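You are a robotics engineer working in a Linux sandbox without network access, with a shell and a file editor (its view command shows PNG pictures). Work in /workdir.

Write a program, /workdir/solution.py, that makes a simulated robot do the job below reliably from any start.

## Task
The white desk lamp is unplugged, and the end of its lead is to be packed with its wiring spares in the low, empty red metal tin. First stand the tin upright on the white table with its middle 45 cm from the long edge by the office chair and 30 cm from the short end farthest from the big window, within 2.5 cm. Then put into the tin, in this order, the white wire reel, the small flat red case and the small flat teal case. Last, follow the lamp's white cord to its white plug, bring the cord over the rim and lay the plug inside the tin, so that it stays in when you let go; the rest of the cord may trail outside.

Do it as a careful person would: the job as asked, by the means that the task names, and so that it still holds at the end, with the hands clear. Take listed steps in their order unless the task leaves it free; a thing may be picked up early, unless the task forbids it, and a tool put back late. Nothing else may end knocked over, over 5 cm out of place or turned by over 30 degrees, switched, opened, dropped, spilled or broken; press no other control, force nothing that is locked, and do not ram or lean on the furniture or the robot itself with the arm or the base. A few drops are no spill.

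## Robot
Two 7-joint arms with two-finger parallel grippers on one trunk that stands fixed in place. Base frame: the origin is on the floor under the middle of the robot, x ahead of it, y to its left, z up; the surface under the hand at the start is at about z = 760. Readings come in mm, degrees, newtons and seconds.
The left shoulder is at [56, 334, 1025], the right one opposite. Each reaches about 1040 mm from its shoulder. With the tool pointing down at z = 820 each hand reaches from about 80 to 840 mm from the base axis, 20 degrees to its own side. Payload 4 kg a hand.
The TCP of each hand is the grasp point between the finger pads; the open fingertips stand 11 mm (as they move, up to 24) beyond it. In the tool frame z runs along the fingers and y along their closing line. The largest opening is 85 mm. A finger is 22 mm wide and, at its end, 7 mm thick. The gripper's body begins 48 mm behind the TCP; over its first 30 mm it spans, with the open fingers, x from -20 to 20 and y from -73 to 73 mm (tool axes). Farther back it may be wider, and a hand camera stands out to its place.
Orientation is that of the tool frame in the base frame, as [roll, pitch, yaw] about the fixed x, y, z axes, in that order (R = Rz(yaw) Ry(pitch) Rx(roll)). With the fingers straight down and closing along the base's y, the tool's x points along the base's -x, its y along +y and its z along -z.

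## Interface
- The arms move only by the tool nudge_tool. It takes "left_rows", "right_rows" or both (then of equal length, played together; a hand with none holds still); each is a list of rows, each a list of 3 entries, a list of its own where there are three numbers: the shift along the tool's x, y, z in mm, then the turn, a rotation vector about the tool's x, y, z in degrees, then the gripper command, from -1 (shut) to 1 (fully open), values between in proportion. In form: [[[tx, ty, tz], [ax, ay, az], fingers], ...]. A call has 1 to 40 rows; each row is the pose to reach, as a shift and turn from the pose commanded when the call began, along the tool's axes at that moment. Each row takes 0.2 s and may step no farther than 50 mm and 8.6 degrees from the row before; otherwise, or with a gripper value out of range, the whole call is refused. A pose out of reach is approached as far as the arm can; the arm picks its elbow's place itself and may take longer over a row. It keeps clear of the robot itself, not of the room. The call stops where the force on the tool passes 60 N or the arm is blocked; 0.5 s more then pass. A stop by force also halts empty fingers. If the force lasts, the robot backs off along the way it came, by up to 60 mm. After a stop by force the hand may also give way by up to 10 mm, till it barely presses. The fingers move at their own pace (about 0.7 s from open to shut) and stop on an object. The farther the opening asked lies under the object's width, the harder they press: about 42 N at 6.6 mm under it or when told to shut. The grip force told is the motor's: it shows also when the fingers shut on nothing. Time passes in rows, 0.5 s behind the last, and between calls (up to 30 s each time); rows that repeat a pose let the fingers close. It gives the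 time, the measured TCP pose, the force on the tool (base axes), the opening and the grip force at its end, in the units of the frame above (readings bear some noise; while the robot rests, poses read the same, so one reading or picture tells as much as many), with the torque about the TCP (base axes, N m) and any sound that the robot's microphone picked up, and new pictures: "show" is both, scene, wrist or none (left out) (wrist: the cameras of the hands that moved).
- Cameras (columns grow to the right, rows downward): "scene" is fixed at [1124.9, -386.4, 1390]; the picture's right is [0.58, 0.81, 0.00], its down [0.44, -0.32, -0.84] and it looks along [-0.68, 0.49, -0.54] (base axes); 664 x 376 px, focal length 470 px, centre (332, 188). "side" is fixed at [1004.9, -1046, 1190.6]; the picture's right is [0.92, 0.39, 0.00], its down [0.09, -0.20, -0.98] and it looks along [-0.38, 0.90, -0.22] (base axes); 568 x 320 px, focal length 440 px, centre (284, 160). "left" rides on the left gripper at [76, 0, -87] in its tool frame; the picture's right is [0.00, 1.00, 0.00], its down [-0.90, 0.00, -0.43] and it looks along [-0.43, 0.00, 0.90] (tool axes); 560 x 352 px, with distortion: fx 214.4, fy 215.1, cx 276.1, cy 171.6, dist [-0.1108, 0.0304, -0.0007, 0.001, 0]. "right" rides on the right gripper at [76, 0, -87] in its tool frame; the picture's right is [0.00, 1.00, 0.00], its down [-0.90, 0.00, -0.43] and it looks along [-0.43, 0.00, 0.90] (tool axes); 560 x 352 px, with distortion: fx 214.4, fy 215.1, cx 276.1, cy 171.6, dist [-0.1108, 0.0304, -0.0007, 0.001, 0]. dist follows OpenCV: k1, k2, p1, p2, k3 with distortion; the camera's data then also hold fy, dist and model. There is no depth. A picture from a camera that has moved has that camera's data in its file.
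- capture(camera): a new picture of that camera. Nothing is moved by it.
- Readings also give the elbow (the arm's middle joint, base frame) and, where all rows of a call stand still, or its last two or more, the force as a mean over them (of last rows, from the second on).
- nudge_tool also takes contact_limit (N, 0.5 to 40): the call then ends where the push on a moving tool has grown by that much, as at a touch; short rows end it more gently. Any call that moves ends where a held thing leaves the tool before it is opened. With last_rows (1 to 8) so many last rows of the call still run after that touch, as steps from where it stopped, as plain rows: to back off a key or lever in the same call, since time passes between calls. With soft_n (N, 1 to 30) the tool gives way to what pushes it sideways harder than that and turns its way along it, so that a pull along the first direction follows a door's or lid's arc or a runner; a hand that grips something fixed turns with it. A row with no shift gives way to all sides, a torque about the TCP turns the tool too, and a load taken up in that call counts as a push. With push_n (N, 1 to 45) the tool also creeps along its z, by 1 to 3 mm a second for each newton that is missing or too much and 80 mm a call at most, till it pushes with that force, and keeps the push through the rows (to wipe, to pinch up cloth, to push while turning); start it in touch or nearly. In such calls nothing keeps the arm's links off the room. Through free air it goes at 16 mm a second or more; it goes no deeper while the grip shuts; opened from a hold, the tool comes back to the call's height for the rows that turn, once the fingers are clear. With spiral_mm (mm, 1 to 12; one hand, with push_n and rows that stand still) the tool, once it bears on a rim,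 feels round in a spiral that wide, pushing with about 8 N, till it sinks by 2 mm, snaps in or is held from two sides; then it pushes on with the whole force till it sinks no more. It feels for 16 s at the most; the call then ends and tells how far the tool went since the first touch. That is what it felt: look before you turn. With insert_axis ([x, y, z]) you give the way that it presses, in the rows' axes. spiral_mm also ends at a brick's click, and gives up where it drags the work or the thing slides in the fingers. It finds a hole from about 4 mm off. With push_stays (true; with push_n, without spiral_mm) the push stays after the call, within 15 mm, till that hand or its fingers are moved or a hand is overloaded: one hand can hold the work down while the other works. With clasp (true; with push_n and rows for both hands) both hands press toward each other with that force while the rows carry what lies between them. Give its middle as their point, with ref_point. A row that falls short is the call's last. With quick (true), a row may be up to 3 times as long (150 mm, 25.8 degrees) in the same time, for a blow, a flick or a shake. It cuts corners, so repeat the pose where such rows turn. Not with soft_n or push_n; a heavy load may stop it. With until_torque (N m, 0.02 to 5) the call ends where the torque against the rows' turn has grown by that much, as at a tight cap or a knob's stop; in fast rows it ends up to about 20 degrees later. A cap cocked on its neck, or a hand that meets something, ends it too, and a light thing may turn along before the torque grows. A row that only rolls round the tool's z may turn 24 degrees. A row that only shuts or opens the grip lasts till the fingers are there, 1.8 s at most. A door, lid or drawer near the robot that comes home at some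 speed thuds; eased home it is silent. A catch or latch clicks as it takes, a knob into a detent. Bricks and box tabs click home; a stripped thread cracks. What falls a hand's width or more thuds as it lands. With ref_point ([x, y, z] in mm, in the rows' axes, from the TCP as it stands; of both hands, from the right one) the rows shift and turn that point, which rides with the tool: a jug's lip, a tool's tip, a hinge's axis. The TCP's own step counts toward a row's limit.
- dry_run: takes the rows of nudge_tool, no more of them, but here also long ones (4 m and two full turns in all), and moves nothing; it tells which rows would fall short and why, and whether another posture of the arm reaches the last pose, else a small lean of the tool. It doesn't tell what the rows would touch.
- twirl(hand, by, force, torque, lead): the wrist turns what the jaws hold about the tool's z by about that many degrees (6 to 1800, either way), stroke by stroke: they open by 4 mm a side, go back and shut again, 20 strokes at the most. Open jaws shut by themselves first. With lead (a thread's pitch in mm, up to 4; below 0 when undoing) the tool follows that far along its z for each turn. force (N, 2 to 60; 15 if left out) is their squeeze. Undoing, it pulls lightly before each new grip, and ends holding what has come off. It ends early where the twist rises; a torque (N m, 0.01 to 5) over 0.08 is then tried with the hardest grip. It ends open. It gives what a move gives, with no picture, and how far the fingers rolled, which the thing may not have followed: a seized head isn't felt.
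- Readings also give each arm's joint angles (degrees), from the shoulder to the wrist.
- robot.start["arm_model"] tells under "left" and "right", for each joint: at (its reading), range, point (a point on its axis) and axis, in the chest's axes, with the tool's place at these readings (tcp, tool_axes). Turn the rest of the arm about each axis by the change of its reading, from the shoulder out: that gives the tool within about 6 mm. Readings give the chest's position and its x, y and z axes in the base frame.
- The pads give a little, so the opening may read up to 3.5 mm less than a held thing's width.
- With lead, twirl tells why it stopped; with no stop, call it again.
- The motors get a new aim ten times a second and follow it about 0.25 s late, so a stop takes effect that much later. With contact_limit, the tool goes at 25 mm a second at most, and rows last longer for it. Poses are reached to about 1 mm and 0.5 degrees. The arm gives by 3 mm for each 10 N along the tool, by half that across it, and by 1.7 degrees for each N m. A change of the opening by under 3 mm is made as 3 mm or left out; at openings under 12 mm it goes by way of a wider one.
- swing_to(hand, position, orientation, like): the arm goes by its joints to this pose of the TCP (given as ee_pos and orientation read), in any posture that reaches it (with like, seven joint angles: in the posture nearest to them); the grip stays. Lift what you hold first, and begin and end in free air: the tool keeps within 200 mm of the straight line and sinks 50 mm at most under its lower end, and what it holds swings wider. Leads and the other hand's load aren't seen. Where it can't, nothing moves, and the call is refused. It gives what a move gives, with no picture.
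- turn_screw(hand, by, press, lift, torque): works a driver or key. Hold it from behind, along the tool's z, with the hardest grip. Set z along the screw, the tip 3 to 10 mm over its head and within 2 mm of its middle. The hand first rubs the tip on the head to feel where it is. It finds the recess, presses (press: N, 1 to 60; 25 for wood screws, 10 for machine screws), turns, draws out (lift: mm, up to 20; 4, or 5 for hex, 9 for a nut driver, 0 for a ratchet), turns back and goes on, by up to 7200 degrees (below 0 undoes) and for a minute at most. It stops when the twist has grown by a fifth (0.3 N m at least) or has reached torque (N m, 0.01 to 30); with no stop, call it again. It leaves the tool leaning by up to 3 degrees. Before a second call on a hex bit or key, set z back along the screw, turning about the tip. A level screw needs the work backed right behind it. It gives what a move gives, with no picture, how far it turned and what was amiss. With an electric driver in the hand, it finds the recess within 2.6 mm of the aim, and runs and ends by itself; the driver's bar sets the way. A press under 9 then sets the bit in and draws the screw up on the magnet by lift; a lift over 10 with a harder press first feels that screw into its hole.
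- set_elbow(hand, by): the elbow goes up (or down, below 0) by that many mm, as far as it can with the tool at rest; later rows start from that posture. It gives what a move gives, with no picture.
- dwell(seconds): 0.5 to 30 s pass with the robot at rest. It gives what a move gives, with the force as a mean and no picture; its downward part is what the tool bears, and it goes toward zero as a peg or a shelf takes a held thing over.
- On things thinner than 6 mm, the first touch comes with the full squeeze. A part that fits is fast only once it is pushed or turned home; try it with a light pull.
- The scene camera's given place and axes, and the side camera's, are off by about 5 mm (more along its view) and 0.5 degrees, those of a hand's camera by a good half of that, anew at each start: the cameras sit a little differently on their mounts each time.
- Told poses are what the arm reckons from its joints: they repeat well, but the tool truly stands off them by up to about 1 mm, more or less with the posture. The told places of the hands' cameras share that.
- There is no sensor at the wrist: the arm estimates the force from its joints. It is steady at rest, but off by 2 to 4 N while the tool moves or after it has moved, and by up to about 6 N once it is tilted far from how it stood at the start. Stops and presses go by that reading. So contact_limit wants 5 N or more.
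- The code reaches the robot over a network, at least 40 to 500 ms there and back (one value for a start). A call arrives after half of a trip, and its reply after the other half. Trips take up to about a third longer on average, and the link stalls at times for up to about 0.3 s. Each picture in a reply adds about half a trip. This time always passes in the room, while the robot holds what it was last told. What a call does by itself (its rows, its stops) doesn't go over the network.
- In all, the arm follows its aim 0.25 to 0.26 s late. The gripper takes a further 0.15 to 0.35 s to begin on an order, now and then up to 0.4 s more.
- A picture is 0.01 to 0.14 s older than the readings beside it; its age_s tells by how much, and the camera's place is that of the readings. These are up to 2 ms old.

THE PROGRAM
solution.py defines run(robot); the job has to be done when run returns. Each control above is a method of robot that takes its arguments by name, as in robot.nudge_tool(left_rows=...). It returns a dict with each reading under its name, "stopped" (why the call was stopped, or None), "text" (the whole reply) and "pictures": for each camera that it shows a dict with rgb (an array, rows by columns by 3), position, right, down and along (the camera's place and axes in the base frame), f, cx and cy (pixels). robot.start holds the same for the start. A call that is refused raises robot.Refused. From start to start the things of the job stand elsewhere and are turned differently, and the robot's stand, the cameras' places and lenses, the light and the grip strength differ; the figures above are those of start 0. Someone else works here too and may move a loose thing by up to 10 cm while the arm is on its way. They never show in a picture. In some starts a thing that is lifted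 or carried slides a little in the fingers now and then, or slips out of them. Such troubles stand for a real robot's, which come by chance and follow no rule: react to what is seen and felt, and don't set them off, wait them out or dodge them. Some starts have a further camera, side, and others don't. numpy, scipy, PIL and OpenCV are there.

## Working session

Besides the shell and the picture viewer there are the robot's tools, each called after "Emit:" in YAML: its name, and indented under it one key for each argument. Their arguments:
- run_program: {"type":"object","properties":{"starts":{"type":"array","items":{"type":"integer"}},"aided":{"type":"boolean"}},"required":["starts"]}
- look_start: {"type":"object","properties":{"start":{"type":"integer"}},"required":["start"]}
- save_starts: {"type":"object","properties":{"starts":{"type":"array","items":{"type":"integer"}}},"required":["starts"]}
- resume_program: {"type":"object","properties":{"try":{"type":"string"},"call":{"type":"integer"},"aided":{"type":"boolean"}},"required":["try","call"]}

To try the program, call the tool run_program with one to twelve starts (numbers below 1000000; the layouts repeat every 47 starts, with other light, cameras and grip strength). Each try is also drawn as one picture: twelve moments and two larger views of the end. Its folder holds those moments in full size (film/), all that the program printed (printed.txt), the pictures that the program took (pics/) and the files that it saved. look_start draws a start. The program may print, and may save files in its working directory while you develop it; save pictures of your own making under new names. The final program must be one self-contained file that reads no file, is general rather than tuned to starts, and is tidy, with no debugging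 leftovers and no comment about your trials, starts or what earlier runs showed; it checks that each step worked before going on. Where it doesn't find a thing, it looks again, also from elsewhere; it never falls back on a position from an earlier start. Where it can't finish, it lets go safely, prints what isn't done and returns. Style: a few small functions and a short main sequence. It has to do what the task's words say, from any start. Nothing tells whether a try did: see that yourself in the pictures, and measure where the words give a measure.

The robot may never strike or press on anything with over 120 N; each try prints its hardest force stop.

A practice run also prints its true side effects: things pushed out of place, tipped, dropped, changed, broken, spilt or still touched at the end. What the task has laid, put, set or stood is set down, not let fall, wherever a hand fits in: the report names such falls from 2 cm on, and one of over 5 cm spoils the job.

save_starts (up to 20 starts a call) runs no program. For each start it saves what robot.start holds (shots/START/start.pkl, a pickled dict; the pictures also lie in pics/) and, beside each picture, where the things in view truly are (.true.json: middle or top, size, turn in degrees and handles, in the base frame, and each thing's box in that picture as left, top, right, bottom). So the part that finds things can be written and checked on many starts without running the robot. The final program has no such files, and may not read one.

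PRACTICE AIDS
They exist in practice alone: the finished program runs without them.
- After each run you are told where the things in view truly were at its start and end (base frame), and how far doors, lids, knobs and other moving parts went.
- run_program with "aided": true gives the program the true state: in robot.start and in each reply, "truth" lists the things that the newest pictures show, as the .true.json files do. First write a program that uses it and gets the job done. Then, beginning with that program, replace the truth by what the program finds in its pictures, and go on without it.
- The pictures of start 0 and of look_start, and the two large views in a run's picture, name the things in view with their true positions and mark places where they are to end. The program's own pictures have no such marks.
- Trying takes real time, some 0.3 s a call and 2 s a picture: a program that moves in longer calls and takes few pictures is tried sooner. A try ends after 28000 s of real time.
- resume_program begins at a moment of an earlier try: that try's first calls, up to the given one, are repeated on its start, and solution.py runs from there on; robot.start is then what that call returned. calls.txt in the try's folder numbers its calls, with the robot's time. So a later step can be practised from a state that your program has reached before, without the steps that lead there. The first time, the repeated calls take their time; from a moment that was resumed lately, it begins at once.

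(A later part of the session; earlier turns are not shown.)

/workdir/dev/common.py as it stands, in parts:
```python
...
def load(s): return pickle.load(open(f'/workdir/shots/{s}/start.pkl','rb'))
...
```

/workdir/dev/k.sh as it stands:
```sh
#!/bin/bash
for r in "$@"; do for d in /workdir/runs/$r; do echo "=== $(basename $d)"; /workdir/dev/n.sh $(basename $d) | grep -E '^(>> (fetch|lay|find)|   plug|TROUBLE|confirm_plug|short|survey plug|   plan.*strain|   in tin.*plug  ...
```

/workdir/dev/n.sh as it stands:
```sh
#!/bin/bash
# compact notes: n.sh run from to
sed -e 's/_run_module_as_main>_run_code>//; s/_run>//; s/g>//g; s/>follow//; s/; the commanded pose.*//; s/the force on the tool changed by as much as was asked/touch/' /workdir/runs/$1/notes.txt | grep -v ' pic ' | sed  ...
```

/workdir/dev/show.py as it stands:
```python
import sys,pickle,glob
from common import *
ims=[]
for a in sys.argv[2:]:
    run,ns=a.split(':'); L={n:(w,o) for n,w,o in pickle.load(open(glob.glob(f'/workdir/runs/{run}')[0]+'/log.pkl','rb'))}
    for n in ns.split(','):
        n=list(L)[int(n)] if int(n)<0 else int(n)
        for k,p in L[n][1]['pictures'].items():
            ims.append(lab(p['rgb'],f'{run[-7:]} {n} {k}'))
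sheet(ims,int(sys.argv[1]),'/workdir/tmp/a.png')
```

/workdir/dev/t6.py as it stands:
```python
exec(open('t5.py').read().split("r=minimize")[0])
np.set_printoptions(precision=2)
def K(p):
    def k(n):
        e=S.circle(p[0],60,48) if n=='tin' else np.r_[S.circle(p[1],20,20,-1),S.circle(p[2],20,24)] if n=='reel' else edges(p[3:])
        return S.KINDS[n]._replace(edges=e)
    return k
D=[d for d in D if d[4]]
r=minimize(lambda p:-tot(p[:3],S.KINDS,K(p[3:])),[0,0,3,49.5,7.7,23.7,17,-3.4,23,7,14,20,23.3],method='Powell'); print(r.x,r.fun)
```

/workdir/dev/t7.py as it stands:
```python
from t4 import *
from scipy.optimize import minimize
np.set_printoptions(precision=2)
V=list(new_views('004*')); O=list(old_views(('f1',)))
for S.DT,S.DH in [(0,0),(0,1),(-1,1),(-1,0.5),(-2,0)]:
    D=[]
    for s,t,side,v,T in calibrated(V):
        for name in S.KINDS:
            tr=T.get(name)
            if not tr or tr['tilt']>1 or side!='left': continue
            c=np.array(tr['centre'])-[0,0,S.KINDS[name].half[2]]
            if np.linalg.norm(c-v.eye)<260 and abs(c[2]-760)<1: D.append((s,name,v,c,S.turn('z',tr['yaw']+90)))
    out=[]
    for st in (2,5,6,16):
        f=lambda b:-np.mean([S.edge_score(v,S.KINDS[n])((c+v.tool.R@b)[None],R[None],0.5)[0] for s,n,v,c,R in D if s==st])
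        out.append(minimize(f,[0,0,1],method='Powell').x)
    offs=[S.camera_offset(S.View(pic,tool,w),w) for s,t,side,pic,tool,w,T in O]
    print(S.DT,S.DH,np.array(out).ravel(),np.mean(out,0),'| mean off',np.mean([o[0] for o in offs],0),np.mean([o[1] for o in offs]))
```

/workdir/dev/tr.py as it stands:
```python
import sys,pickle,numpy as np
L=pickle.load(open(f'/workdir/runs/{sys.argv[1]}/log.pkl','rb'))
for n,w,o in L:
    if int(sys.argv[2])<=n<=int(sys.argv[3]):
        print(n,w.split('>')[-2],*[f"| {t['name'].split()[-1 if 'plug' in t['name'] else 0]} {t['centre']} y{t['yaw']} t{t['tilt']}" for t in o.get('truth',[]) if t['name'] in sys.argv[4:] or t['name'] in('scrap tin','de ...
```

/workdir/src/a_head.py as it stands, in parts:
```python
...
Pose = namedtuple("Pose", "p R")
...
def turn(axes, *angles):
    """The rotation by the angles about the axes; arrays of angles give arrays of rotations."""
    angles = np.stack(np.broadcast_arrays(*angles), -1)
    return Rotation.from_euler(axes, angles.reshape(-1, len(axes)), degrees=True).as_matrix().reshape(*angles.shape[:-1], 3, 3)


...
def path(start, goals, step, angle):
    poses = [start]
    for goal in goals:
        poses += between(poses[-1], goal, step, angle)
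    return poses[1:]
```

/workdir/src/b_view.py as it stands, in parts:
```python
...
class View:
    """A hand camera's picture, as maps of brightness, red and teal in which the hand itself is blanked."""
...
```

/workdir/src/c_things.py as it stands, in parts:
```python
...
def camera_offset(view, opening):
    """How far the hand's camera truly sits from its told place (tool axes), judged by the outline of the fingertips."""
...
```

```bash
cd /workdir; grep -l "art table" shots/*/pics/*.true.json shots/*/*.true.json 2>/dev/null | head -2; python - <<'E'
import json,glob
for f in sorted(glob.glob('/workdir/shots/**/*.true.json',recursive=True)):
    d=json.load(open(f)); d=d if isinstance(d,list) else d.get('things',d)
    t=[x for x in d if 'table' in x['name']]
    if t: print(f,t[0]); break
E
tail -3 runs/013_start57/printed.txt; dev/k.sh '013_*' | grep -v '^   plug \[' | cut -c1-190; grep -h "plug in tin" runs/013*/notes.txt | cut -c1-150
```

```text
shots/0/pics/000_left.true.json
shots/0/pics/000_right.true.json
/workdir/shots/0/pics/000_left.true.json {'name': 'art table top', 'top': [1082.0, -403.0, 760.0], 'size': [1760.0, 540.0], 'yaw': -45.0}
Trouble in laying the plug into the tin: the plug doesn't lie down in the tin.
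The tin stands at its place, packed.
=== 013_start50
survey plug [194.4 902.   24.5] 223.8
short 1.6
short 1.1
short 0.6
>> lay_plug
   plan ('left', 60, 21.9, [281.0, 455.0, 68.0], 'mark', -45.8) side askew 38 tip -10,-8 tilt 54 lean 28 twist 61 gap 3 BERTH yaw -150 dip 75 roll 135 tilt 12 lean 11 twist 130 strain 60
>> fetch_plug
   plan ('left', 54, 20.5, [168.0, 640.0, 27.0], 'mark', -89.7) side askew 0 tip -10,-4 tilt 54 lean 19 twist 47 gap -1 strain 11
confirm_plug 2.3 [-1.2  0.4  0. ]
   plan ('left', 60, 9.1, [281.0, 455.0, 68.0], 'mark', -5.9) side askew 0 tip -5,-8 tilt 38 lean -0 twist 35 gap 30 BERTH yaw -75 dip 60 roll -0 tilt 24 lean 0 twist 70 strain 24
confirm_plug 1.7 [-0.6  0.1  0. ]
short 21.8 predicted 53.5
   in tin: reel [13, 1, 14] t0 red case [13, 0, 31] t0 teal case [15, 0, 45] t0 plug [-22, -7, 50] t34 tin-goal [0.2 1.9] tilt 0
   plug in tin [-23.6  -9.3  52.5] body [-22.5  -3.3  59.8] cord [ 0.2 -0.8  0.6] top [0.1 0.6 0.8] 236.0
=== 013_start56
survey plug [190.5 883.8  29.8] 240.3
TROUBLE the tin isn't as it was last seen
TROUBLE the tin isn't as it was last seen
>> fetch_near reel
short 0.7
short 1.0
>> fetch_near teal case
short 0.7
>> lay_plug
   plan ('left', 60, 13.2, [277.0, 446.0, 68.0], 'mark', -46.6) side askew 12 tip -10,-8 tilt 49 lean 9 twist 20 gap -1 BERTH yaw 75 dip -15 roll 15 tilt 35 lean -14 twist 28 strain 74
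>> fetch_plug
   plan ('left', 60, 9.6, [173.0, 642.0, 32.0], 'mark', -67.0) side askew 0 tip -10,-4 tilt 49 lean 9 twist 20 gap -1 strain 4
confirm_plug 2.3 [-0.2  0.4  0. ]
   plan ('left', 60, 7.7, [277.0, 446.0, 68.0], 'mark', -6.5) side askew 0 tip 10,4 tilt 17 lean 5 twist 52 gap 30 BERTH yaw 90 dip 15 roll 0 tilt 39 lean 0 twist 55 strain 53
confirm_plug 2.1 [1.2 1.2 0. ]
short 9.5 predicted 51.6
   in tin: reel [13, 0, 14] t0 red case [13, 1, 31] t0 teal case [17, 1, 46] t3 plug [-20, 3, 47] t10 tin-goal [-3.4  8.1] tilt 0
   plug in tin [-22.2   1.   50.6] body [-21.3  -1.8  59.6] cord [0.  1.  0.3] top [ 0.1 -0.3  0.9] 263.7
=== 013_start57
survey plug [416.4 551.6  25.8] 204.9
>> fetch_near reel
short 0.5
short 1.0
short 0.5
>> lay_plug
   plan ('left', 66, 14.5, [281.0, 456.0, 68.0], 'mark', -28.3) side askew 17 tip 5,-8 tilt 45 lean -1 twist 28 gap 19 BERTH yaw -15 dip -15 roll -0 tilt 57 lean 0 twist 53 strain 15
confirm_plug 2.2 [ 1.3 -0.6  0. ]
short 12.2 predicted 62.8
   in tin: reel [13, 4, 14] t0 red case [13, 2, 31] t0 teal case [15, 3, 45] t0 plug [-24, -17, 69] t42 tin-goal [ 6.8 -5.2] tilt 0
   plug in tin [-20.6 -13.   72.8] body [-21.  -20.7  78.3] cord [ 1.  -0.1  0. ] top [-0.  -0.8  0.6] 230.1
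TROUBLE the plug doesn't lie down in the tin
>> lay_plug
   in tin: reel [13, 4, 14] t0 red case [13, 2, 31] t0 teal case [15, 3, 45] t0 plug [-24, -17, 69] t42 tin-goal [ 6.8 -5.2] tilt 0
   plug in tin [-17.4 -29.   86.8] body [-20.4 -22.7  80.4] cord [ 0.9  0.1 -0.3] top [-0.3  0.7 -0.7] 212.9
   plan ('left', 66, 13.1, [289.0, 457.0, 68.0], 'mark', -15.5) side askew 24 tip 15,4 tilt 18 lean -18 twist 43 gap 15 BERTH yaw 0 dip 15 roll 180 tilt 39 lean 0 twist 36 strain 55
confirm_plug 2.5 [ 1.  -5.6  0. ]
short 14.7 predicted 58.6
   in tin: reel [12, 4, 14] t0 red case [13, 2, 31] t0 teal case [15, 3, 45] t0 plug [-7, -17, 59] t13 tin-goal [10.8 -3.2] tilt 0
   plug in tin [ -7.8 -16.7  61.2] body [ -5.5 -20.   69.9] cord [ 0.9  0.5 -0. ] top [ 0.2 -0.3  0.9] 257.1
=== 013_start58
survey plug [231.6 561.2  29.3] 227.0
>> fetch_plug
   plan ('left', 60, 2.4, [177.0, 619.0, 32.0], 'mark', -25.9) side askew 0 tip -5,9 tilt 14 lean 0 twist 13 gap 30 strain 2
confirm_plug 2.3 [ 1.5 -1.6  0. ]
short 0.3
short 0.3
>> fetch_near teal case
short 1.1
>> lay_plug
   plan ('left', 60, 5.1, [282.0, 453.0, 68.0], 'mark', 1.9) side askew 0 tip 10,4 tilt 3 lean 0 twist 32 gap 30 BERTH yaw 90 dip 15 roll 0 tilt 27 lean 0 twist 54 strain 45
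confirm_plug 2.1 [ 2.1 -3.2  0. ]
short 11.0 predicted 51.6
   in tin: reel [12, -4, 14] t0 red case [12, -5, 31] t0 teal case [13, -7, 46] t3 plug [-19, 12, 46] t13 tin-goal [-0.3  3. ] tilt 0
   plug in tin [-19.6  11.6  49.8] body [-20.3   8.3  58.7] cord [0.5 0.8 0.3] top [-0.1 -0.3  0.9] 262.5
=== 013_start61
survey plug [196.8 896.9  25.6] 240.0
TROUBLE the tin isn't as it was last seen
short 0.9
short 5.1
>> fetch_near teal case
TROUBLE the teal case left the fingers
short 0.6
>> lay_plug
   plan ('left', 48, 26.3, [279.0, 455.0, 68.0], 'mark', -25.9) face askew 0 tip 10,-4 tilt 45 lean -44 twist 80 gap 21 BERTH yaw -112 dip 90 roll 90 tilt 6 lean 0 twist 24 strain 45
confirm_plug 2.8 [-1.4 -2.9  0. ]
short 11.1 predicted 52.0
   in tin: reel [13, 0, 14] t0 red case [13, 0, 31] t0 teal case [15, -1, 45] t0 plug [-14, 7, 56] t86 tin-goal [1.3 1.2] tilt 0
   plug in tin [-13.9   7.9  56.2] body [-21.7  13.2  57.1] cord [-0.  -0.2  1. ] top [-0.8  0.6  0.1] 263.1
=== 013_start62
survey plug [240.6 550.7  29.6] 257.6
>> fetch_plug
   plan ('left', 60, 2.2, [168.0, 640.0, 30.0], 'mark', -37.5) side askew 0 tip -5,9 tilt 38 lean -1 twist 65 gap 30 strain 4
confirm_plug 2.4 [-1.5 -0.5  0. ]
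short 0.6
short 0.3
>> fetch_near teal case
short 0.7
>> lay_plug
   plan ('left', 60, 7.2, [279.0, 458.0, 68.0], 'mark', -9.9) side askew 12 tip 15,9 tilt 12 lean -3 twist 130 gap 30 BERTH yaw 0 dip 15 roll 0 tilt 15 lean 0 twist 36 strain 62
confirm_plug 2.2 [-1.4 -3.1  0. ]
short 8.3 predicted 58.8
   in tin: reel [15, 2, 14] t0 red case [12, 0, 31] t0 teal case [15, 0, 45] t0 plug [-21, -2, 52] t8 tin-goal [1.6 1. ] tilt 0
   plug in tin [-21.    1.7  53.9] body [-21.9  -3.1  62.1] cord [1.  0.1 0.2] top [-0.1 -0.5  0.9] 267.3
=== 013_start63
survey plug [142.2 535.5  32.5] 250.9
short 1.3
short 0.6
short 0.7
>> lay_plug
   plan ('left', 60, 7.4, [284.0, 452.0, 68.0], 'mark', 1.9) side askew 0 tip 10,0 tilt 4 lean -1 twist 37 gap 30 BERTH yaw 90 dip 15 roll 0 tilt 15 lean 0 twist 54 strain 58
confirm_plug 2.1 [ 2.7 -4.3  0. ]
short 9.9 predicted 51.6
   in tin: reel [14, -1, 14] t0 red case [12, -1, 31] t0 teal case [15, -4, 45] t1 plug [-21, 7, 46] t13 tin-goal [-5.6 -3.3] tilt 0
   plug in tin [-28.3   1.9  72.9] body [-23.1   2.   65. ] cord [0.3 0.9 0.2] top [ 0.5  0.  -0.8] 262.6
=== 013_start64
survey plug [137.9 515.5  32.5] 232.1
short 1.7
short 0.5
>> fetch_near teal case
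short 0.8
>> lay_plug
   plan ('left', 60, 9.9, [283.0, 447.0, 68.0], 'mark', -4.2) side askew 12 tip 10,0 tilt 11 lean 4 twist 62 gap 30 BERTH yaw 90 dip 15 roll 0 tilt 27 lean 0 twist 55 strain 57
confirm_plug 1.2 [-1.4  4.2  0. ]
short 22.1 predicted 51.6
   in tin: reel [12, 7, 14] t0 red case [9, 8, 31] t0 teal case [10, 12, 46] t3 plug [-16, -15, 47] t15 tin-goal [-17.6  -0.8] tilt 0
   plug in tin [-17.8 -19.7  51.2] body [-13.5 -16.3  59. ] cord [-0.8  0.6  0.1] top [0.4 0.4 0.8] 262.5
   plug in tin [-23.6  -9.3  52.5] body [-22.5  -3.3  59.8] cord [ 0.2 -0.8  0.6] top [0.1 0.6 0.8] 236.0
   plug in tin [-22.2   1.   50.6] body [-21.3  -1.8  59.6] cord [0.  1.  0.3] top [ 0.1 -0.3  0.9] 263.7
   plug in tin [-20.6 -13.   72.8] body [-21.  -20.7  78.3] cord [ 1.  -0.1  0. ] top [-0.  -0.8  0.6] 230.1
   plug in tin [-17.4 -29.   86.8] body [-20.4 -22.7  80.4] cord [ 0.9  0.1 -0.3] top [-0.3  0.7 -0.7] 212.9
   plug in tin [ -7.8 -16.7  61.2] body [ -5.5 -20.   69.9] cord [ 0.9  0.5 -0. ] top [ 0.2 -0.3  0.9] 257.1
   plug in tin [-19.6  11.6  49.8] body [-20.3   8.3  58.7] cord [0.5 0.8 0.3] top [-0.1 -0.3  0.9] 262.5
   plug in tin [-13.9   7.9  56.2] body [-21.7  13.2  57.1] cord [-0.  -0.2  1. ] top [-0.8  0.6  0.1] 263.1
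   plug in tin [-21.    1.7  53.9] body [-21.9  -3.1  62.1] cord [1.  0.1 0.2] top [-0.1 -0.5  0.9] 267.3
   plug in tin [-28.3   1.9  72.9] body [-23.1   2.   65. ] cord [0.3 0.9 0.2] top [ 0.5  0.  -0.8] 262.6
   plug in tin [-17.8 -19.7  51.2] body [-13.5 -16.3  59. ] cord [-0.8  0.6  0.1] top [0.4 0.4 0.8] 262.5
```

View /workdir/runs/013_start64/film.png

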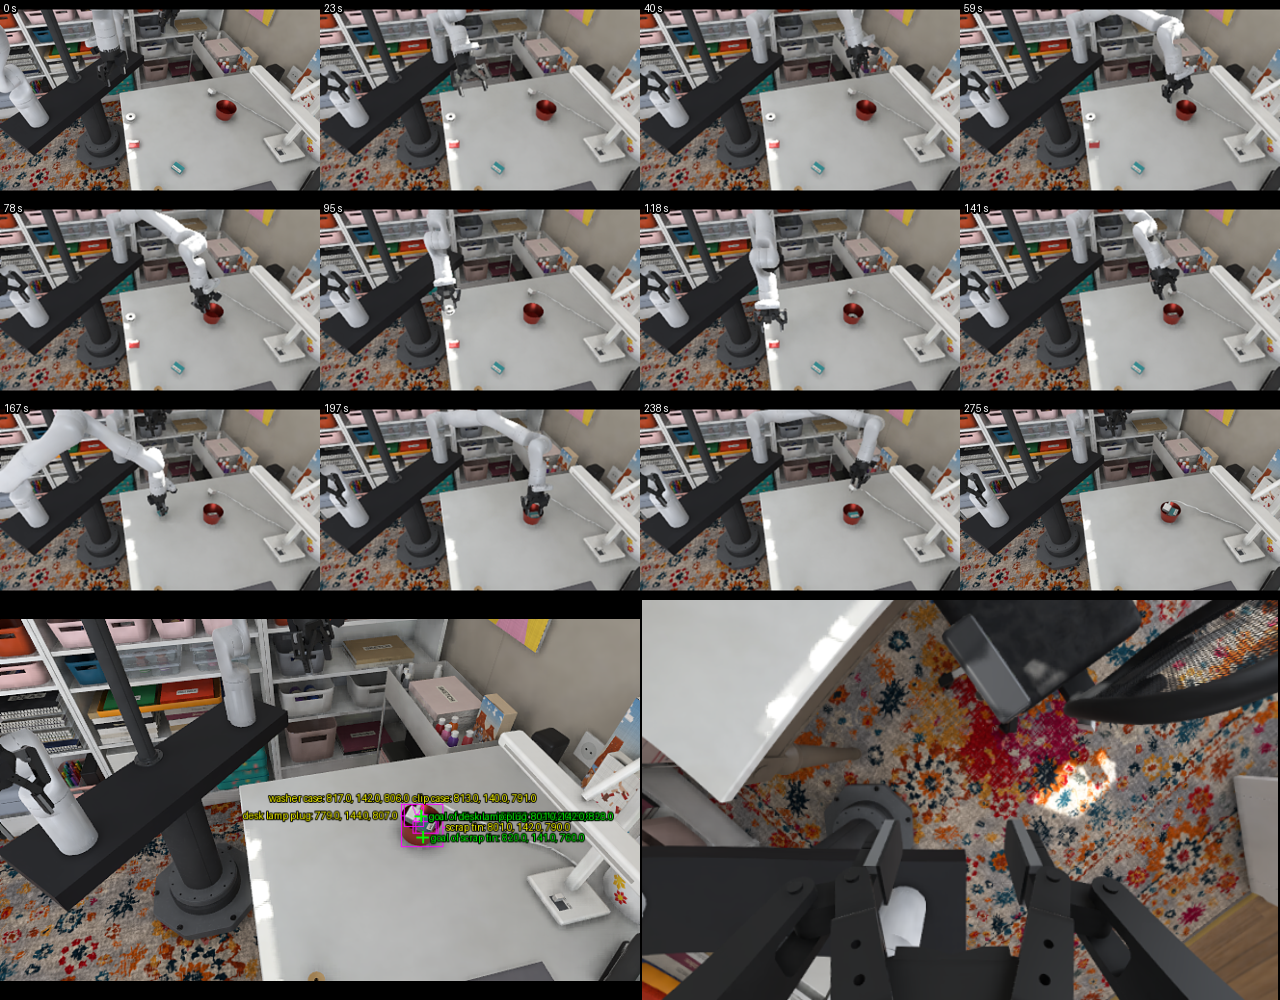

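```bash
cd /workdir; dev/n.sh 013_start64 | tail -32 | cut -c1-200
```

```text
   plan ('left', 60, 9.9, [283.0, 447.0, 68.0], 'mark', -4.2) side askew 12 tip 10,0 tilt 11 lean 4 twist 62 gap 30 BERTH yaw 90 dip 15 roll 0 tilt 27 lean 0 twist 55 strain 57
122 lay_plutake>travel>move l t 225.7 [632.4, 366.4, 900.0] [180.0, -21.5, -2.2] F [-1.0, 1.9, 0.3] w 84.8 0.1 [-33, 39, -44, 97, 44, 38, -28] 1355  
123 lay_plutake>travel>move l t 228.5 [759.4, 330.5, 873.7] [175.5, 10.4, 60.8] F [-0.9, 0.1, 0.5] w 84.8 0.1 [-10, 72, -34, 19, 20, 93, -63] 1161  
confirm_plug 1.2 [-1.4  4.2  0. ]
125 attempt>lay_plutake>grip l t 230.6 [759.3, 331.0, 873.9] [175.5, 10.3, 60.7] F [-0.8, 0.0, 0.9] w 59.9 0.2 [-10, 72, -34, 19, 21, 93, -63] 1162  
126 attempt>lay_plutake>move l t 231.7 [757.8, 326.5, 852.7] [175.5, 10.3, 60.7] F [0.4, -0.4, 1.9] w 59.9 0.1 [-10, 71, -34, 24, 20, 89, -64] 1163  
127 attempt>lay_plutake>feel l t 234.2 [758.2, 317.9, 810.2] [175.5, 10.2, 61.2] F [-0.9, -0.4, 2.3] w 59.9 0.1 [-11, 73, -33, 29, 20, 82, -65] 1153  
129 attempt>lay_plutake>grip l t 236.3 [758.0, 317.8, 810.5] [175.5, 10.3, 61.3] F [-1.6, -0.6, 2.9] w 36.4 38.5 [-11, 73, -33, 29, 20, 82, -65] 1153  
130 attempt>lay_plutake>move l t 237.8 [758.1, 318.0, 840.3] [175.4, 10.2, 61.2] F [0.4, -1.6, 2.0] w 36.4 39.3 [-10, 71, -33, 27, 20, 86, -65] 1163  
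131 lay_plulower_plutravel>move l t 238.8 [758.2, 317.0, 849.4] [175.5, 10.2, 61.2] F [-1.9, -0.2, -0.7] w 36.4 38.5 [-10, 71, -32, 26, 19, 88, -65] 1165  
132 lay_plulower_plutravel>move l t 241.1 [802.4, 152.5, 901.7] [179.5, -27.2, 41.1] F [-1.2, 0.6, -0.7] w 36.4 38.4 [18, 65, -18, 33, 42, 75, -74] 1207  
133 lay_plulower_plutravel>move l t 242.2 [803.2, 150.6, 886.5] [-179.8, -26.7, 40.9] F [-1.0, 0.1, 2.4] w 36.4 38.6 [19, 66, -18, 32, 42, 75, -74] 1196  
   fit tin 1 110 [816.5 138.5] err [0.5 1.5] -0.0
135 attempt>lay_plulower_plumove l t 243.6 [800.9, 154.5, 883.3] [-179.9, -27.2, 40.9] F [-1.6, 1.3, 0.6] w 36.4 39.0 [18, 65, -17, 34, 42, 73, -75] 1203  
136 attempt>lay_plulower_plufeel l t 246.0 [801.3, 155.1, 855.2] [-179.9, -27.1, 40.9] F [-0.6, 0.4, 0.6] w 36.4 39.1 [18, 66, -16, 37, 42, 70, -77] 1194 stopped in row 9 (left hand): touch
short 22.1 predicted 51.6
138 attempt>lay_plulower_plumove l t 247.3 [801.1, 154.4, 857.2] [-179.9, -27.2, 40.9] F [0.1, 0.7, 1.6] w 36.4 38.8 [18, 66, -16, 37, 42, 70, -77] 1195  
139 attempt>lay_plulower_plulet_go>grip l t 248.9 [801.2, 154.4, 856.8] [-179.9, -27.2, 40.9] F [1.2, 1.1, 3.4] w 44.5 0.1 [18, 66, -16, 37, 42, 70, -77] 1195  
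140 lay_plulower_plulet_go>move l t 250.8 [781.7, 137.7, 905.5] [-179.9, -27.2, 40.9] F [1.0, 1.4, 1.8] w 44.5 0.0 [20, 62, -16, 38, 41, 74, -77] 1224  
>> inspect_tin
>> check_tin
141 check_tin>look_at>travel>move l t 253.3 [769.2, 150.9, 902.0] [179.6, -35.5, -14.7] F [1.2, 0.7, 1.3] w 85.1 0.1 [-4, 49, -34, 79, 52, 29, -37] 1305  
   fit tin 1 13 [816.6 142.4] err [15.6  0.4] -0.0
   fit tin 3 116 [802.7 142. ] err [1.7 0. ] -0.0
   in tin: reel [12, 7, 14] t0 red case [9, 8, 31] t0 teal case [10, 12, 46] t3 plug [-16, -15, 47] t15 tin-goal [-17.6  -0.8] tilt 0
143 inspect_tin>look_at>travel>move l t 255.2 [759.0, 123.6, 883.9] [180.0, -25.1, -16.6] F [1.2, 2.3, 1.3] w 85.1 0.2 [-1, 55, -39, 67, 45, 46, -27] 1271  
144 inspect_tin>look_at>travel>move l t 257.9 [749.1, 96.9, 866.9] [-179.7, -60.4, 40.6] F [1.6, 1.7, 3.1] w 85.1 0.0 [52, 67, 28, 62, 44, 54, -110] 1189  
146 inspect_tin>look_at>travel>move l t 261.5 [763.4, 152.2, 866.5] [-179.7, -24.9, -14.5] F [-0.9, 1.3, 0.7] w 85.1 0.1 [-4, 56, -39, 68, 47, 45, -29] 1266  
147 inspect_tin>look_at>travel>move l t 264.3 [778.3, 207.9, 867.4] [180.0, -60.9, -69.8] F [0.3, -1.4, 2.1] w 85.1 0.1 [-36, 93, -92, 59, 41, 53, 65] 1010  
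148 lay_pluinspect_tin>look_at>travel>raise_elbow l t 268.8 [778.2, 207.6, 866.5] [179.8, -60.8, -69.5] F [0.5, 1.0, 0.1] w 85.1 0.0 [-19, 67, -17, 60, -54, 59, 114] 1192  
   plug in tin [-17.8 -19.7  51.2] body [-13.5 -16.3  59. ] cord [-0.8  0.6  0.1] top [0.4 0.4 0.8] 262.5
150 attempt>withdraw>travel>move l t 275.2 [429.5, 260.7, 1080.1] [-180.0, -15.7, 0.2] F [-0.2, 0.9, 1.8] w 85.1 0.1 [22, -2, 8, 104, 4, 62, -15] 1445  
```

```bash
cd /workdir/dev; python show.py 2 013_start64:134,137,142,145; python tr.py 013_start64 134 150 tin | cut -c1-200
```

```text
134 lower_plug | scrap [816.0, 137.0, 790.0] y-44.0 t0 | plug [804.0, 154.0, 850.0] y133.0 t11
137 lower_plug | scrap [815.0, 141.0, 790.0] y-44.0 t0 | plug [802.0, 158.0, 818.0] y133.0 t11
142 look_at | scrap [801.0, 142.0, 790.0] y-8.0 t0 | plug [779.0, 144.0, 807.0] y-178.0 t15
145 look_at | scrap [801.0, 142.0, 790.0] y-8.0 t0 | plug [779.0, 144.0, 807.0] y-178.0 t15
149 look_at | scrap [801.0, 142.0, 790.0] y-8.0 t0 | plug [779.0, 144.0, 807.0] y-178.0 t15
```

View /workdir/tmp/a.png

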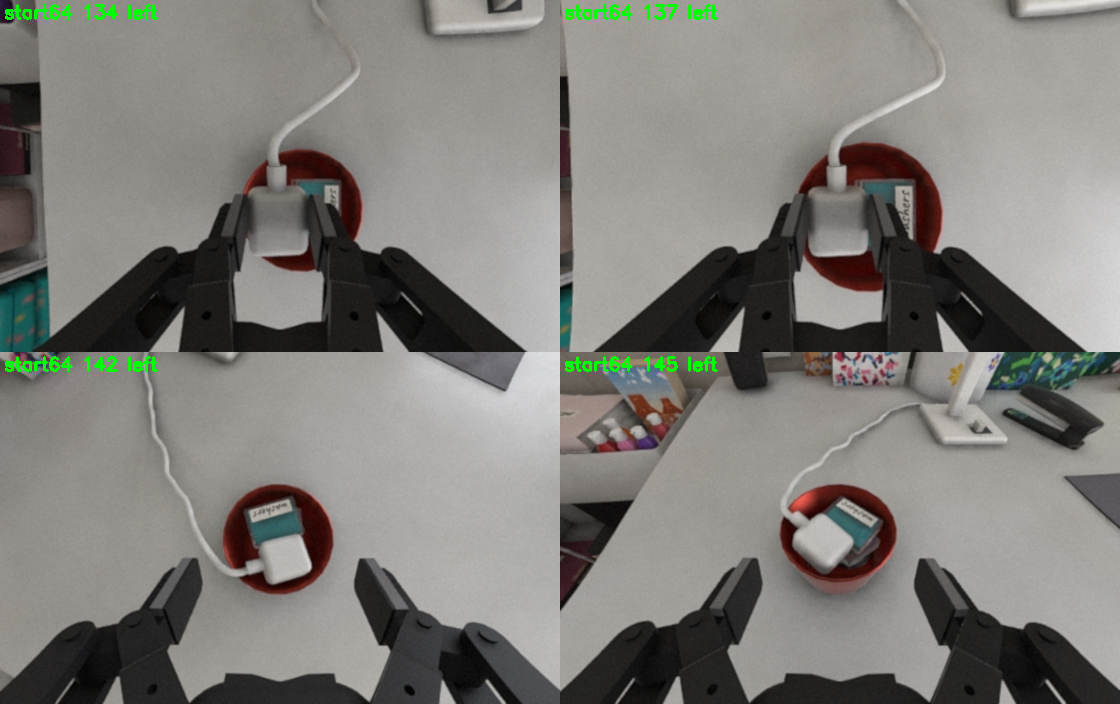

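```bash
cd /workdir/dev; ls; cat last.py; cat show.py
```

```text
bak
build.sh
cam_.py
close.pkl
clr.py
common.py
data.py
ed.py
ex1.py
ex2.py
ex3.py
flip.py
k.sh
kin.py
last.py
lib0.py
n.sh
p.sh
pd.py
plug.py
rec.py
res1.py
res2.py
show.py
show1.py
show2.py
show3.py
show4.py
t1.py
t10.py
t11.py
t12.py
t13.py
t14.py
t15.py
t16.py
t17.py
t18.py
t19.py
t2.py
t20.py
t21.py
t22.py
t23.py
t24.py
t25.py
t26.py
t27.py
t3.py
t4.py
t5.py
t6.py
t7.py
t8.py
t9.py
t_.py
table.py
tr.py
trace_old.py
wrap_.py
import sys,pickle,glob
from common import *
# for each run: pictures in lay_plug (over berth, at release) and first check afterwards, cropped
ims=[]
for pat in sys.argv[1:]:
  for d in sorted(glob.glob('/workdir/runs/'+pat)):
    L=pickle.load(open(d+'/log.pkl','rb'))
    for i,(n,w,o) in enumerate(L):
        if w.endswith('lay_plug>look') and L[i-1][1].endswith('lay_plug>look'):
            for n,w,o in L[i-1:i+3]:
                im=o['pictures']['left']['rgb']; ims.append(lab(cv2.resize(im[40:330,130:420],(330,330)),f'{d[-7:]} {n}'))
            while len(ims)%4: ims.append(ims[-1]*0)
sheet(ims,4 if len(ims)<=12 else 8,'/workdir/tmp/a.png')
import sys,pickle,glob
from common import *
ims=[]
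for a in sys.argv[2:]:
    run,ns=a.split(':'); L={n:(w,o) for n,w,o in pickle.load(open(glob.glob(f'/workdir/runs/{run}')[0]+'/log.pkl','rb'))}
    for n in ns.split(','):
        n=list(L)[int(n)] if int(n)<0 else int(n)
        for k,p in L[n][1]['pictures'].items():
            ims.append(lab(p['rgb'],f'{run[-7:]} {n} {k}'))
sheet(ims,int(sys.argv[1]),'/workdir/tmp/a.png')
```

```bash
cd /workdir/dev; cat common.py; sed -n 1,40p t26.py
```

```text
import numpy as np, cv2, json, pickle, glob, os
def load(s): return pickle.load(open(f'/workdir/shots/{s}/start.pkl','rb'))
def truth(s):
    T={}
    for f in sorted(glob.glob(f'/workdir/shots/{s}/pics/*.true.json')):
        for t in json.load(open(f))['things']: T.setdefault(t['name'],t)
    return T
def sheet(ims,cols,path):
    h=max(i.shape[0] for i in ims); w=max(i.shape[1] for i in ims)
    rows=(len(ims)+cols-1)//cols
    S=np.zeros((rows*h,cols*w,3),np.uint8)
    for k,i in enumerate(ims):
        if i.ndim==2: i=np.dstack([i]*3)
        S[k//cols*h:k//cols*h+i.shape[0],k%cols*w:k%cols*w+i.shape[1]]=i
    cv2.imwrite(path,S[:,:,::-1])
def lab(im,t):
    im=np.ascontiguousarray(im).copy(); cv2.putText(im,str(t),(4,18),0,0.6,(0,255,0),2); return im
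def project(c,P):
    P=np.asarray(P,float); d=P-np.asarray(c['position'])
    z=d@np.asarray(c['along']); x=(d@np.asarray(c['right']))/z; y=(d@np.asarray(c['down']))/z
    if c.get('dist') is not None:
        k1,k2,p1,p2,k3=c['dist']; r=x*x+y*y; g=1+k1*r+k2*r*r+k3*r**3
        x,y=x*g+2*p1*x*y+p2*(r+2*x*x), y*g+p1*(r+2*y*y)+2*p2*x*y
    return np.stack([c['cx']+c['f']*x,c['cy']+c.get('fy',c['f'])*y],-1)
def ray(c,px):
    px=np.asarray(px,float)
    x0=(px[...,0]-c['cx'])/c['f']; y0=(px[...,1]-c['cy'])/c.get('fy',c['f']); x,y=x0,y0
    if c.get('dist') is not None:
        k1,k2,p1,p2,k3=c['dist']
        for _ in range(20):
            r=x*x+y*y; g=1+k1*r+k2*r*r+k3*r**3
            x,y=(x0-2*p1*x*y-p2*(r+2*x*x))/g,(y0-p1*(r+2*y*y)-2*p2*x*y)/g
    return x[...,None]*np.asarray(c['right'])+y[...,None]*np.asarray(c['down'])+np.asarray(c['along'])
def onz(c,px,z):
    d=ray(c,px); p=np.asarray(c['position']); return p+d*((z-p[2])/d[...,2])[...,None]
U=np.array([1,-1,0])/2**.5; V=np.array([1,1,0])/2**.5; Z=np.array([0,0,1.])
def rect(c,corner,z=760,u=(-100,1000),v=(-100,1100),s=2):
    uu,vv=np.meshgrid(np.arange(u[0],u[1],s),np.arange(v[1],v[0],-s))
    P=np.array([corner[0],corner[1],z])+uu[...,None]*U+vv[...,None]*V
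    m=project(c,P).astype(np.float32)
    m[((P-c['position'])@c['along'])<=0]=-10
    return cv2.remap(c['rgb'],m[...,0],m[...,1],cv2.INTER_LINEAR)
def tri(obs):
    A=np.zeros((3,3));b=np.zeros(3)
    for c,px,off in obs:
        d=ray(c,px);d/=np.linalg.norm(d);M=np.eye(3)-np.outer(d,d);A+=M;b+=M@(np.asarray(c['position'])-off)
    return np.linalg.solve(A,b)
def corner_of(s):
    T=truth(s)
    if 'art table top' in T: return np.array(T['art table top']['top'])-919*U-300*V
    return None
def T2B(corner,p):
    p=np.asarray(p,float); return np.array([corner[0],corner[1],0])+p[...,0:1]*U+p[...,1:2]*V+p[...,2:3]*Z
def drawbox(im,c,corner,b,col=(0,255,0),k=1):
    P=np.array([[b[0][i],b[1][j],b[2][l]] for i in (0,1) for j in (0,1) for l in (0,1)],float)
    q=project(c,T2B(corner,P))*k
    for i in range(8):
        for j in range(i):
            if bin(i^j).count('1')==1: cv2.line(im,tuple(int(x) for x in q[i]),tuple(int(x) for x in q[j]),col,1,cv2.LINE_AA)
def crop(c,P,half=40,size=400):
    q=project(c,P); k=size/(2*half)
    M=np.array([[k,0,size/2-k*q[0]],[0,k,size/2-k*q[1]]])
    return cv2.warpAffine(c['rgb'],M,(size,size),flags=cv2.INTER_CUBIC),M
from pd import *
from itertools import product
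S.note=lambda *a:None
w=open('wrap_.py').read(); exec(w[w.index('def describe'):],S.__dict__)
class Rb: start={}
D=pickle.load(open('close.pkl','rb')); ims=[]
def mk(s):
    b=S.Bench.__new__(S.Bench); b.table=table_of(s); b.packed=list(S.SPARES); b.left=S.Arm(Rb,'left'); b.right=S.Arm(Rb,'right'); b.things={'tin':S.upright(b.goal,0)}; return b
def handlines(im,v,tool,opening,q,k,size):
    tip=S.fingertip(opening)
    for j in(-1,1):
        P=np.array([(-11,j*opening/2,tip-45),(-11,j*opening/2,tip),(11,j*opening/2,tip),(11,j*opening/2,tip-45)])@tool.R.T+tool.p
        L=((v.project(P)-q)*k+size/2).astype(np.int32); cv2.polylines(im,[L],False,(0,255,0) if j<0 else (0,200,255),1,cv2.LINE_AA)
for s,n,vs,pose,T in [D[i] for i in eval(sys.argv[1])]:
    views=[S.View(p,S.Pose(*t),w,o) for p,t,w,o in vs]; pose=S.Pose(*pose); b=mk(s); b.things['plug']=pose
    t0=time.time(); b.cord=S.cord_points(views,pose); t1=time.time(); G=list(S.plug_grips(b)); t2=time.time()
    frame=S.tin_frame(b); top=S.block_of("teal case", S.compose(frame, S.upright((17,0,38),0)))
    there=b.blocks(["plug","tin"])+[top,S.block_of("tin",frame)._replace(hollow=True)]
    p1=S.plan_move(b,'plug',G,S.plug_berths(b,pose),[b.left],there); t3=time.time()
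    p2=S.plan_move(b,'plug',[g._replace(hold=g.entry) for g in G],S.plug_spots(b,pose),[b.left]); t4=time.time()
    print(s,n,len(b.cord),len(G),'t',np.diff([t0,t1,t2,t3,t4]))
    for p in(p1,p2): print('    ',p and (round(p.mark,1),round(p.grip.cost,1),p.grip.opening,S.describe(b,p)))
    p=p1 if p1 and(p1.mark>-25 or S.apart(pose.p,S.SHOULDER['left'])<850) else p2
    for v in views:
        size=220;half=85; c=pose.p+[0,0,10]; im=draw(v,None,c,size,half); q=v.project(c); k=size/(2*half/v.millimetres(c))
        for x in (v.project(b.cord)-q)*k+size/2: cv2.circle(im,(int(x[0]),int(x[1])),0,(255,0,0),-1)
        if p: handlines(im,v,S.compose(pose,p.grip.entry),p.grip.opening,q,k,size)
        ims.append(lab(im,f'{s} {n}'))
sheet(ims,9,'../tmp/a.png')
```

```bash
cd /workdir/dev; cat pd.py | head -40; cat > mk_tin.py <<'E'
from pd import *
D=[]
for d in sorted(glob.glob('/workdir/runs/0*_start*')):
    if int(d.split('/')[-1][:3])<8 or not os.path.exists(d+'/log.pkl'): continue
    L=pickle.load(open(d+'/log.pkl','rb'))
    idx=[i for i,(n,w,o) in enumerate(L) if ('plug_in_tin' in w or 'inspect_tin' in w) and 'check_tin' not in w]
    idx=[i for i in idx if i+1 in idx and i-1 not in idx]
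    if not idx or 'truth' not in L[idx[0]][2]: continue
    def tool(o): return S.Pose(np.array(o['left_ee_pos']),S.turn('xyz',*o['left_orientation']))
    best=(np.zeros(3),0)
    for n,w,o in L[:8]:
        if 'left' in o['pictures'] and 'left_ee_pos' in o and o['left_grip_width']>84:
            r=S.camera_offset(S.View(o['pictures']['left'],tool(o),o['left_grip_width']),o['left_grip_width'])
            if r[1]>best[1]: best=r
    for i in idx:
        T={}
        for n,w,o in L[i-1:i+2]:
            for t in o['truth']: T[t['name']]=t
        if 'desk lamp plug' not in T: continue
        D.append((d.split('/')[-1],L[i][0],[o['pictures']['left'] for n,w,o in L[i-1:i+2]],best[0],T))
print(len(D)); pickle.dump(D,open('intin.pkl','wb')); print(D[0][2][0].keys(), D[0][4]['desk lamp plug'])
E
python mk_tin.py
```

```text
# plug data sets: (start, tag, views, truth dict)
from t8 import *
def psets(pattern='006*'):
    G=defaultdict(dict);TT={}
    far=[];close=[]
    for s,t,side,v,T in calibrated(old_views(('f0','f1','p0','p2','p3'))): G[s][t]=v; TT[s]=T
    for s in sorted(G):
        far.append((s,'old',[G[s]['f1'],G[s]['f0']],TT[s])); close.append((s,'old',[G[s][t] for t in('p2','p3','p0')],TT[s]))
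    for d in sorted(glob.glob('/workdir/runs/'+pattern)):
        TA={}; run=[]; last=None
        for s,(n,who),side,v,T in calibrated(new_views(os.path.basename(d))):
            TA={**TA,**T}
            kind='far' if 'cord_views' in who else 'close' if 'inspect_plug' in who else None
            run=run+[v] if kind==last else [v]; last=kind
            if kind=='far' and len(run)==2: far.append((s,n,run,TA)); last=None
            if kind=='close' and len(run)==3:
                c=np.array(TA['plug']['centre']); last=None
                if 'plug' in T and np.linalg.norm(run[-1].project(c)-[276,172])<90: close.append((s,n,run,TA))
    def uniq(L):
        out=[];seen=defaultdict(int)
        for x in L:
            k=(x[0],x[1]=='old',tuple(np.round(np.array(x[3]['plug']['centre'])/15)),tuple(np.round(np.array(x[3]['tin']['centre'])/50))); seen[k]+=1
            if seen[k]<=1: out.append(x)
        return out
    return uniq(far),uniq(close)
def bench_of(s,T):
    b=S.Bench.__new__(S.Bench); b.table=table_of(s); b.packed=[]
    b.things={n:S.upright([*T[n]['centre'][:2],760],T[n]['yaw']+90) for n in('tin',*S.SPARES) if n in T}; return b
25
dict_keys(['position', 'right', 'down', 'along', 'f', 'cx', 'cy', 'fy', 'dist', 'model', 'age_s', 'rgb']) {'name': 'desk lamp plug', 'centre': [736.0, 154.0, 816.0], 'size': [36.0, 40.0, 43.0], 'yaw': 140.0, 'tilt': 17, 'foot_top_z': [790.0, 842.0]}
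```

```bash
cd /workdir/dev; grep -n "def draw" -A14 t*.py | head -30; grep -n "import.* as S\|S *=" t8.py t7.py t6.py data.py t_.py | head
```

```text
t8.py:6:def draw(view,pose,P,size=200,half=50):
t8.py-7-    q=view.project(P); k=size/(2*half/view.millimetres(P)); M=np.array([[k,0,size/2-k*q[0]],[0,k,size/2-k*q[1]]])
t8.py-8-    im=cv2.warpAffine(view.picture['rgb'],M,(size,size),flags=cv2.INTER_CUBIC)
t8.py-9-    g=im.astype(float); lo,hi=np.percentile(g,[3,99.7]); lo=max(lo,hi-150); im=np.clip((g-lo)/(hi-lo)*255,0,255).astype(np.uint8)
t8.py-10-    if pose is None: return im
t8.py-11-    f=lambda X:tuple((M@np.r_[view.project(X),1]).astype(int).tolist()); C,R=pose
t8.py-12-    mid,al,n,w=S.box_outline(C[None],R[None],view.eye)
t8.py-13-    for m,a in zip(mid[0],al[0]): cv2.line(im,f(m-a),f(m+a),(0,255,0),1,cv2.LINE_AA)
t8.py-14-    cv2.line(im,f(C+R[:,0]*20+2.5*R[:,2]),f(C+R[:,0]*33+2.5*R[:,2]),(255,0,0),2)
t8.py-15-    for y in(-9.5,9.5): cv2.line(im,f(C+R@[0,y,-12]),f(C+R@[0,y,-31]),(0,0,255),1)
t8.py-16-    return im
t8.py-17-def err(pose,T):
t8.py-18-    C,R=pose; ty=S.heading_of(R[:,1])  # truth x axis
t8.py-19-    return np.r_[C-9.5*R[:,2]-T['centre'],S.wrap(ty-T['yaw']),np.degrees(np.arccos(R[2,2])),T['tilt']]
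t8.py-20-def sets():
data.py:5:S=build(sorted(glob.glob('/workdir/src/[a-z]_*.py')))
data.py:7:NAMES={"scrap tin":"tin","wire reel":"reel","clip case":"red case","washer case":"teal case","desk lamp plug":"plug"}
```

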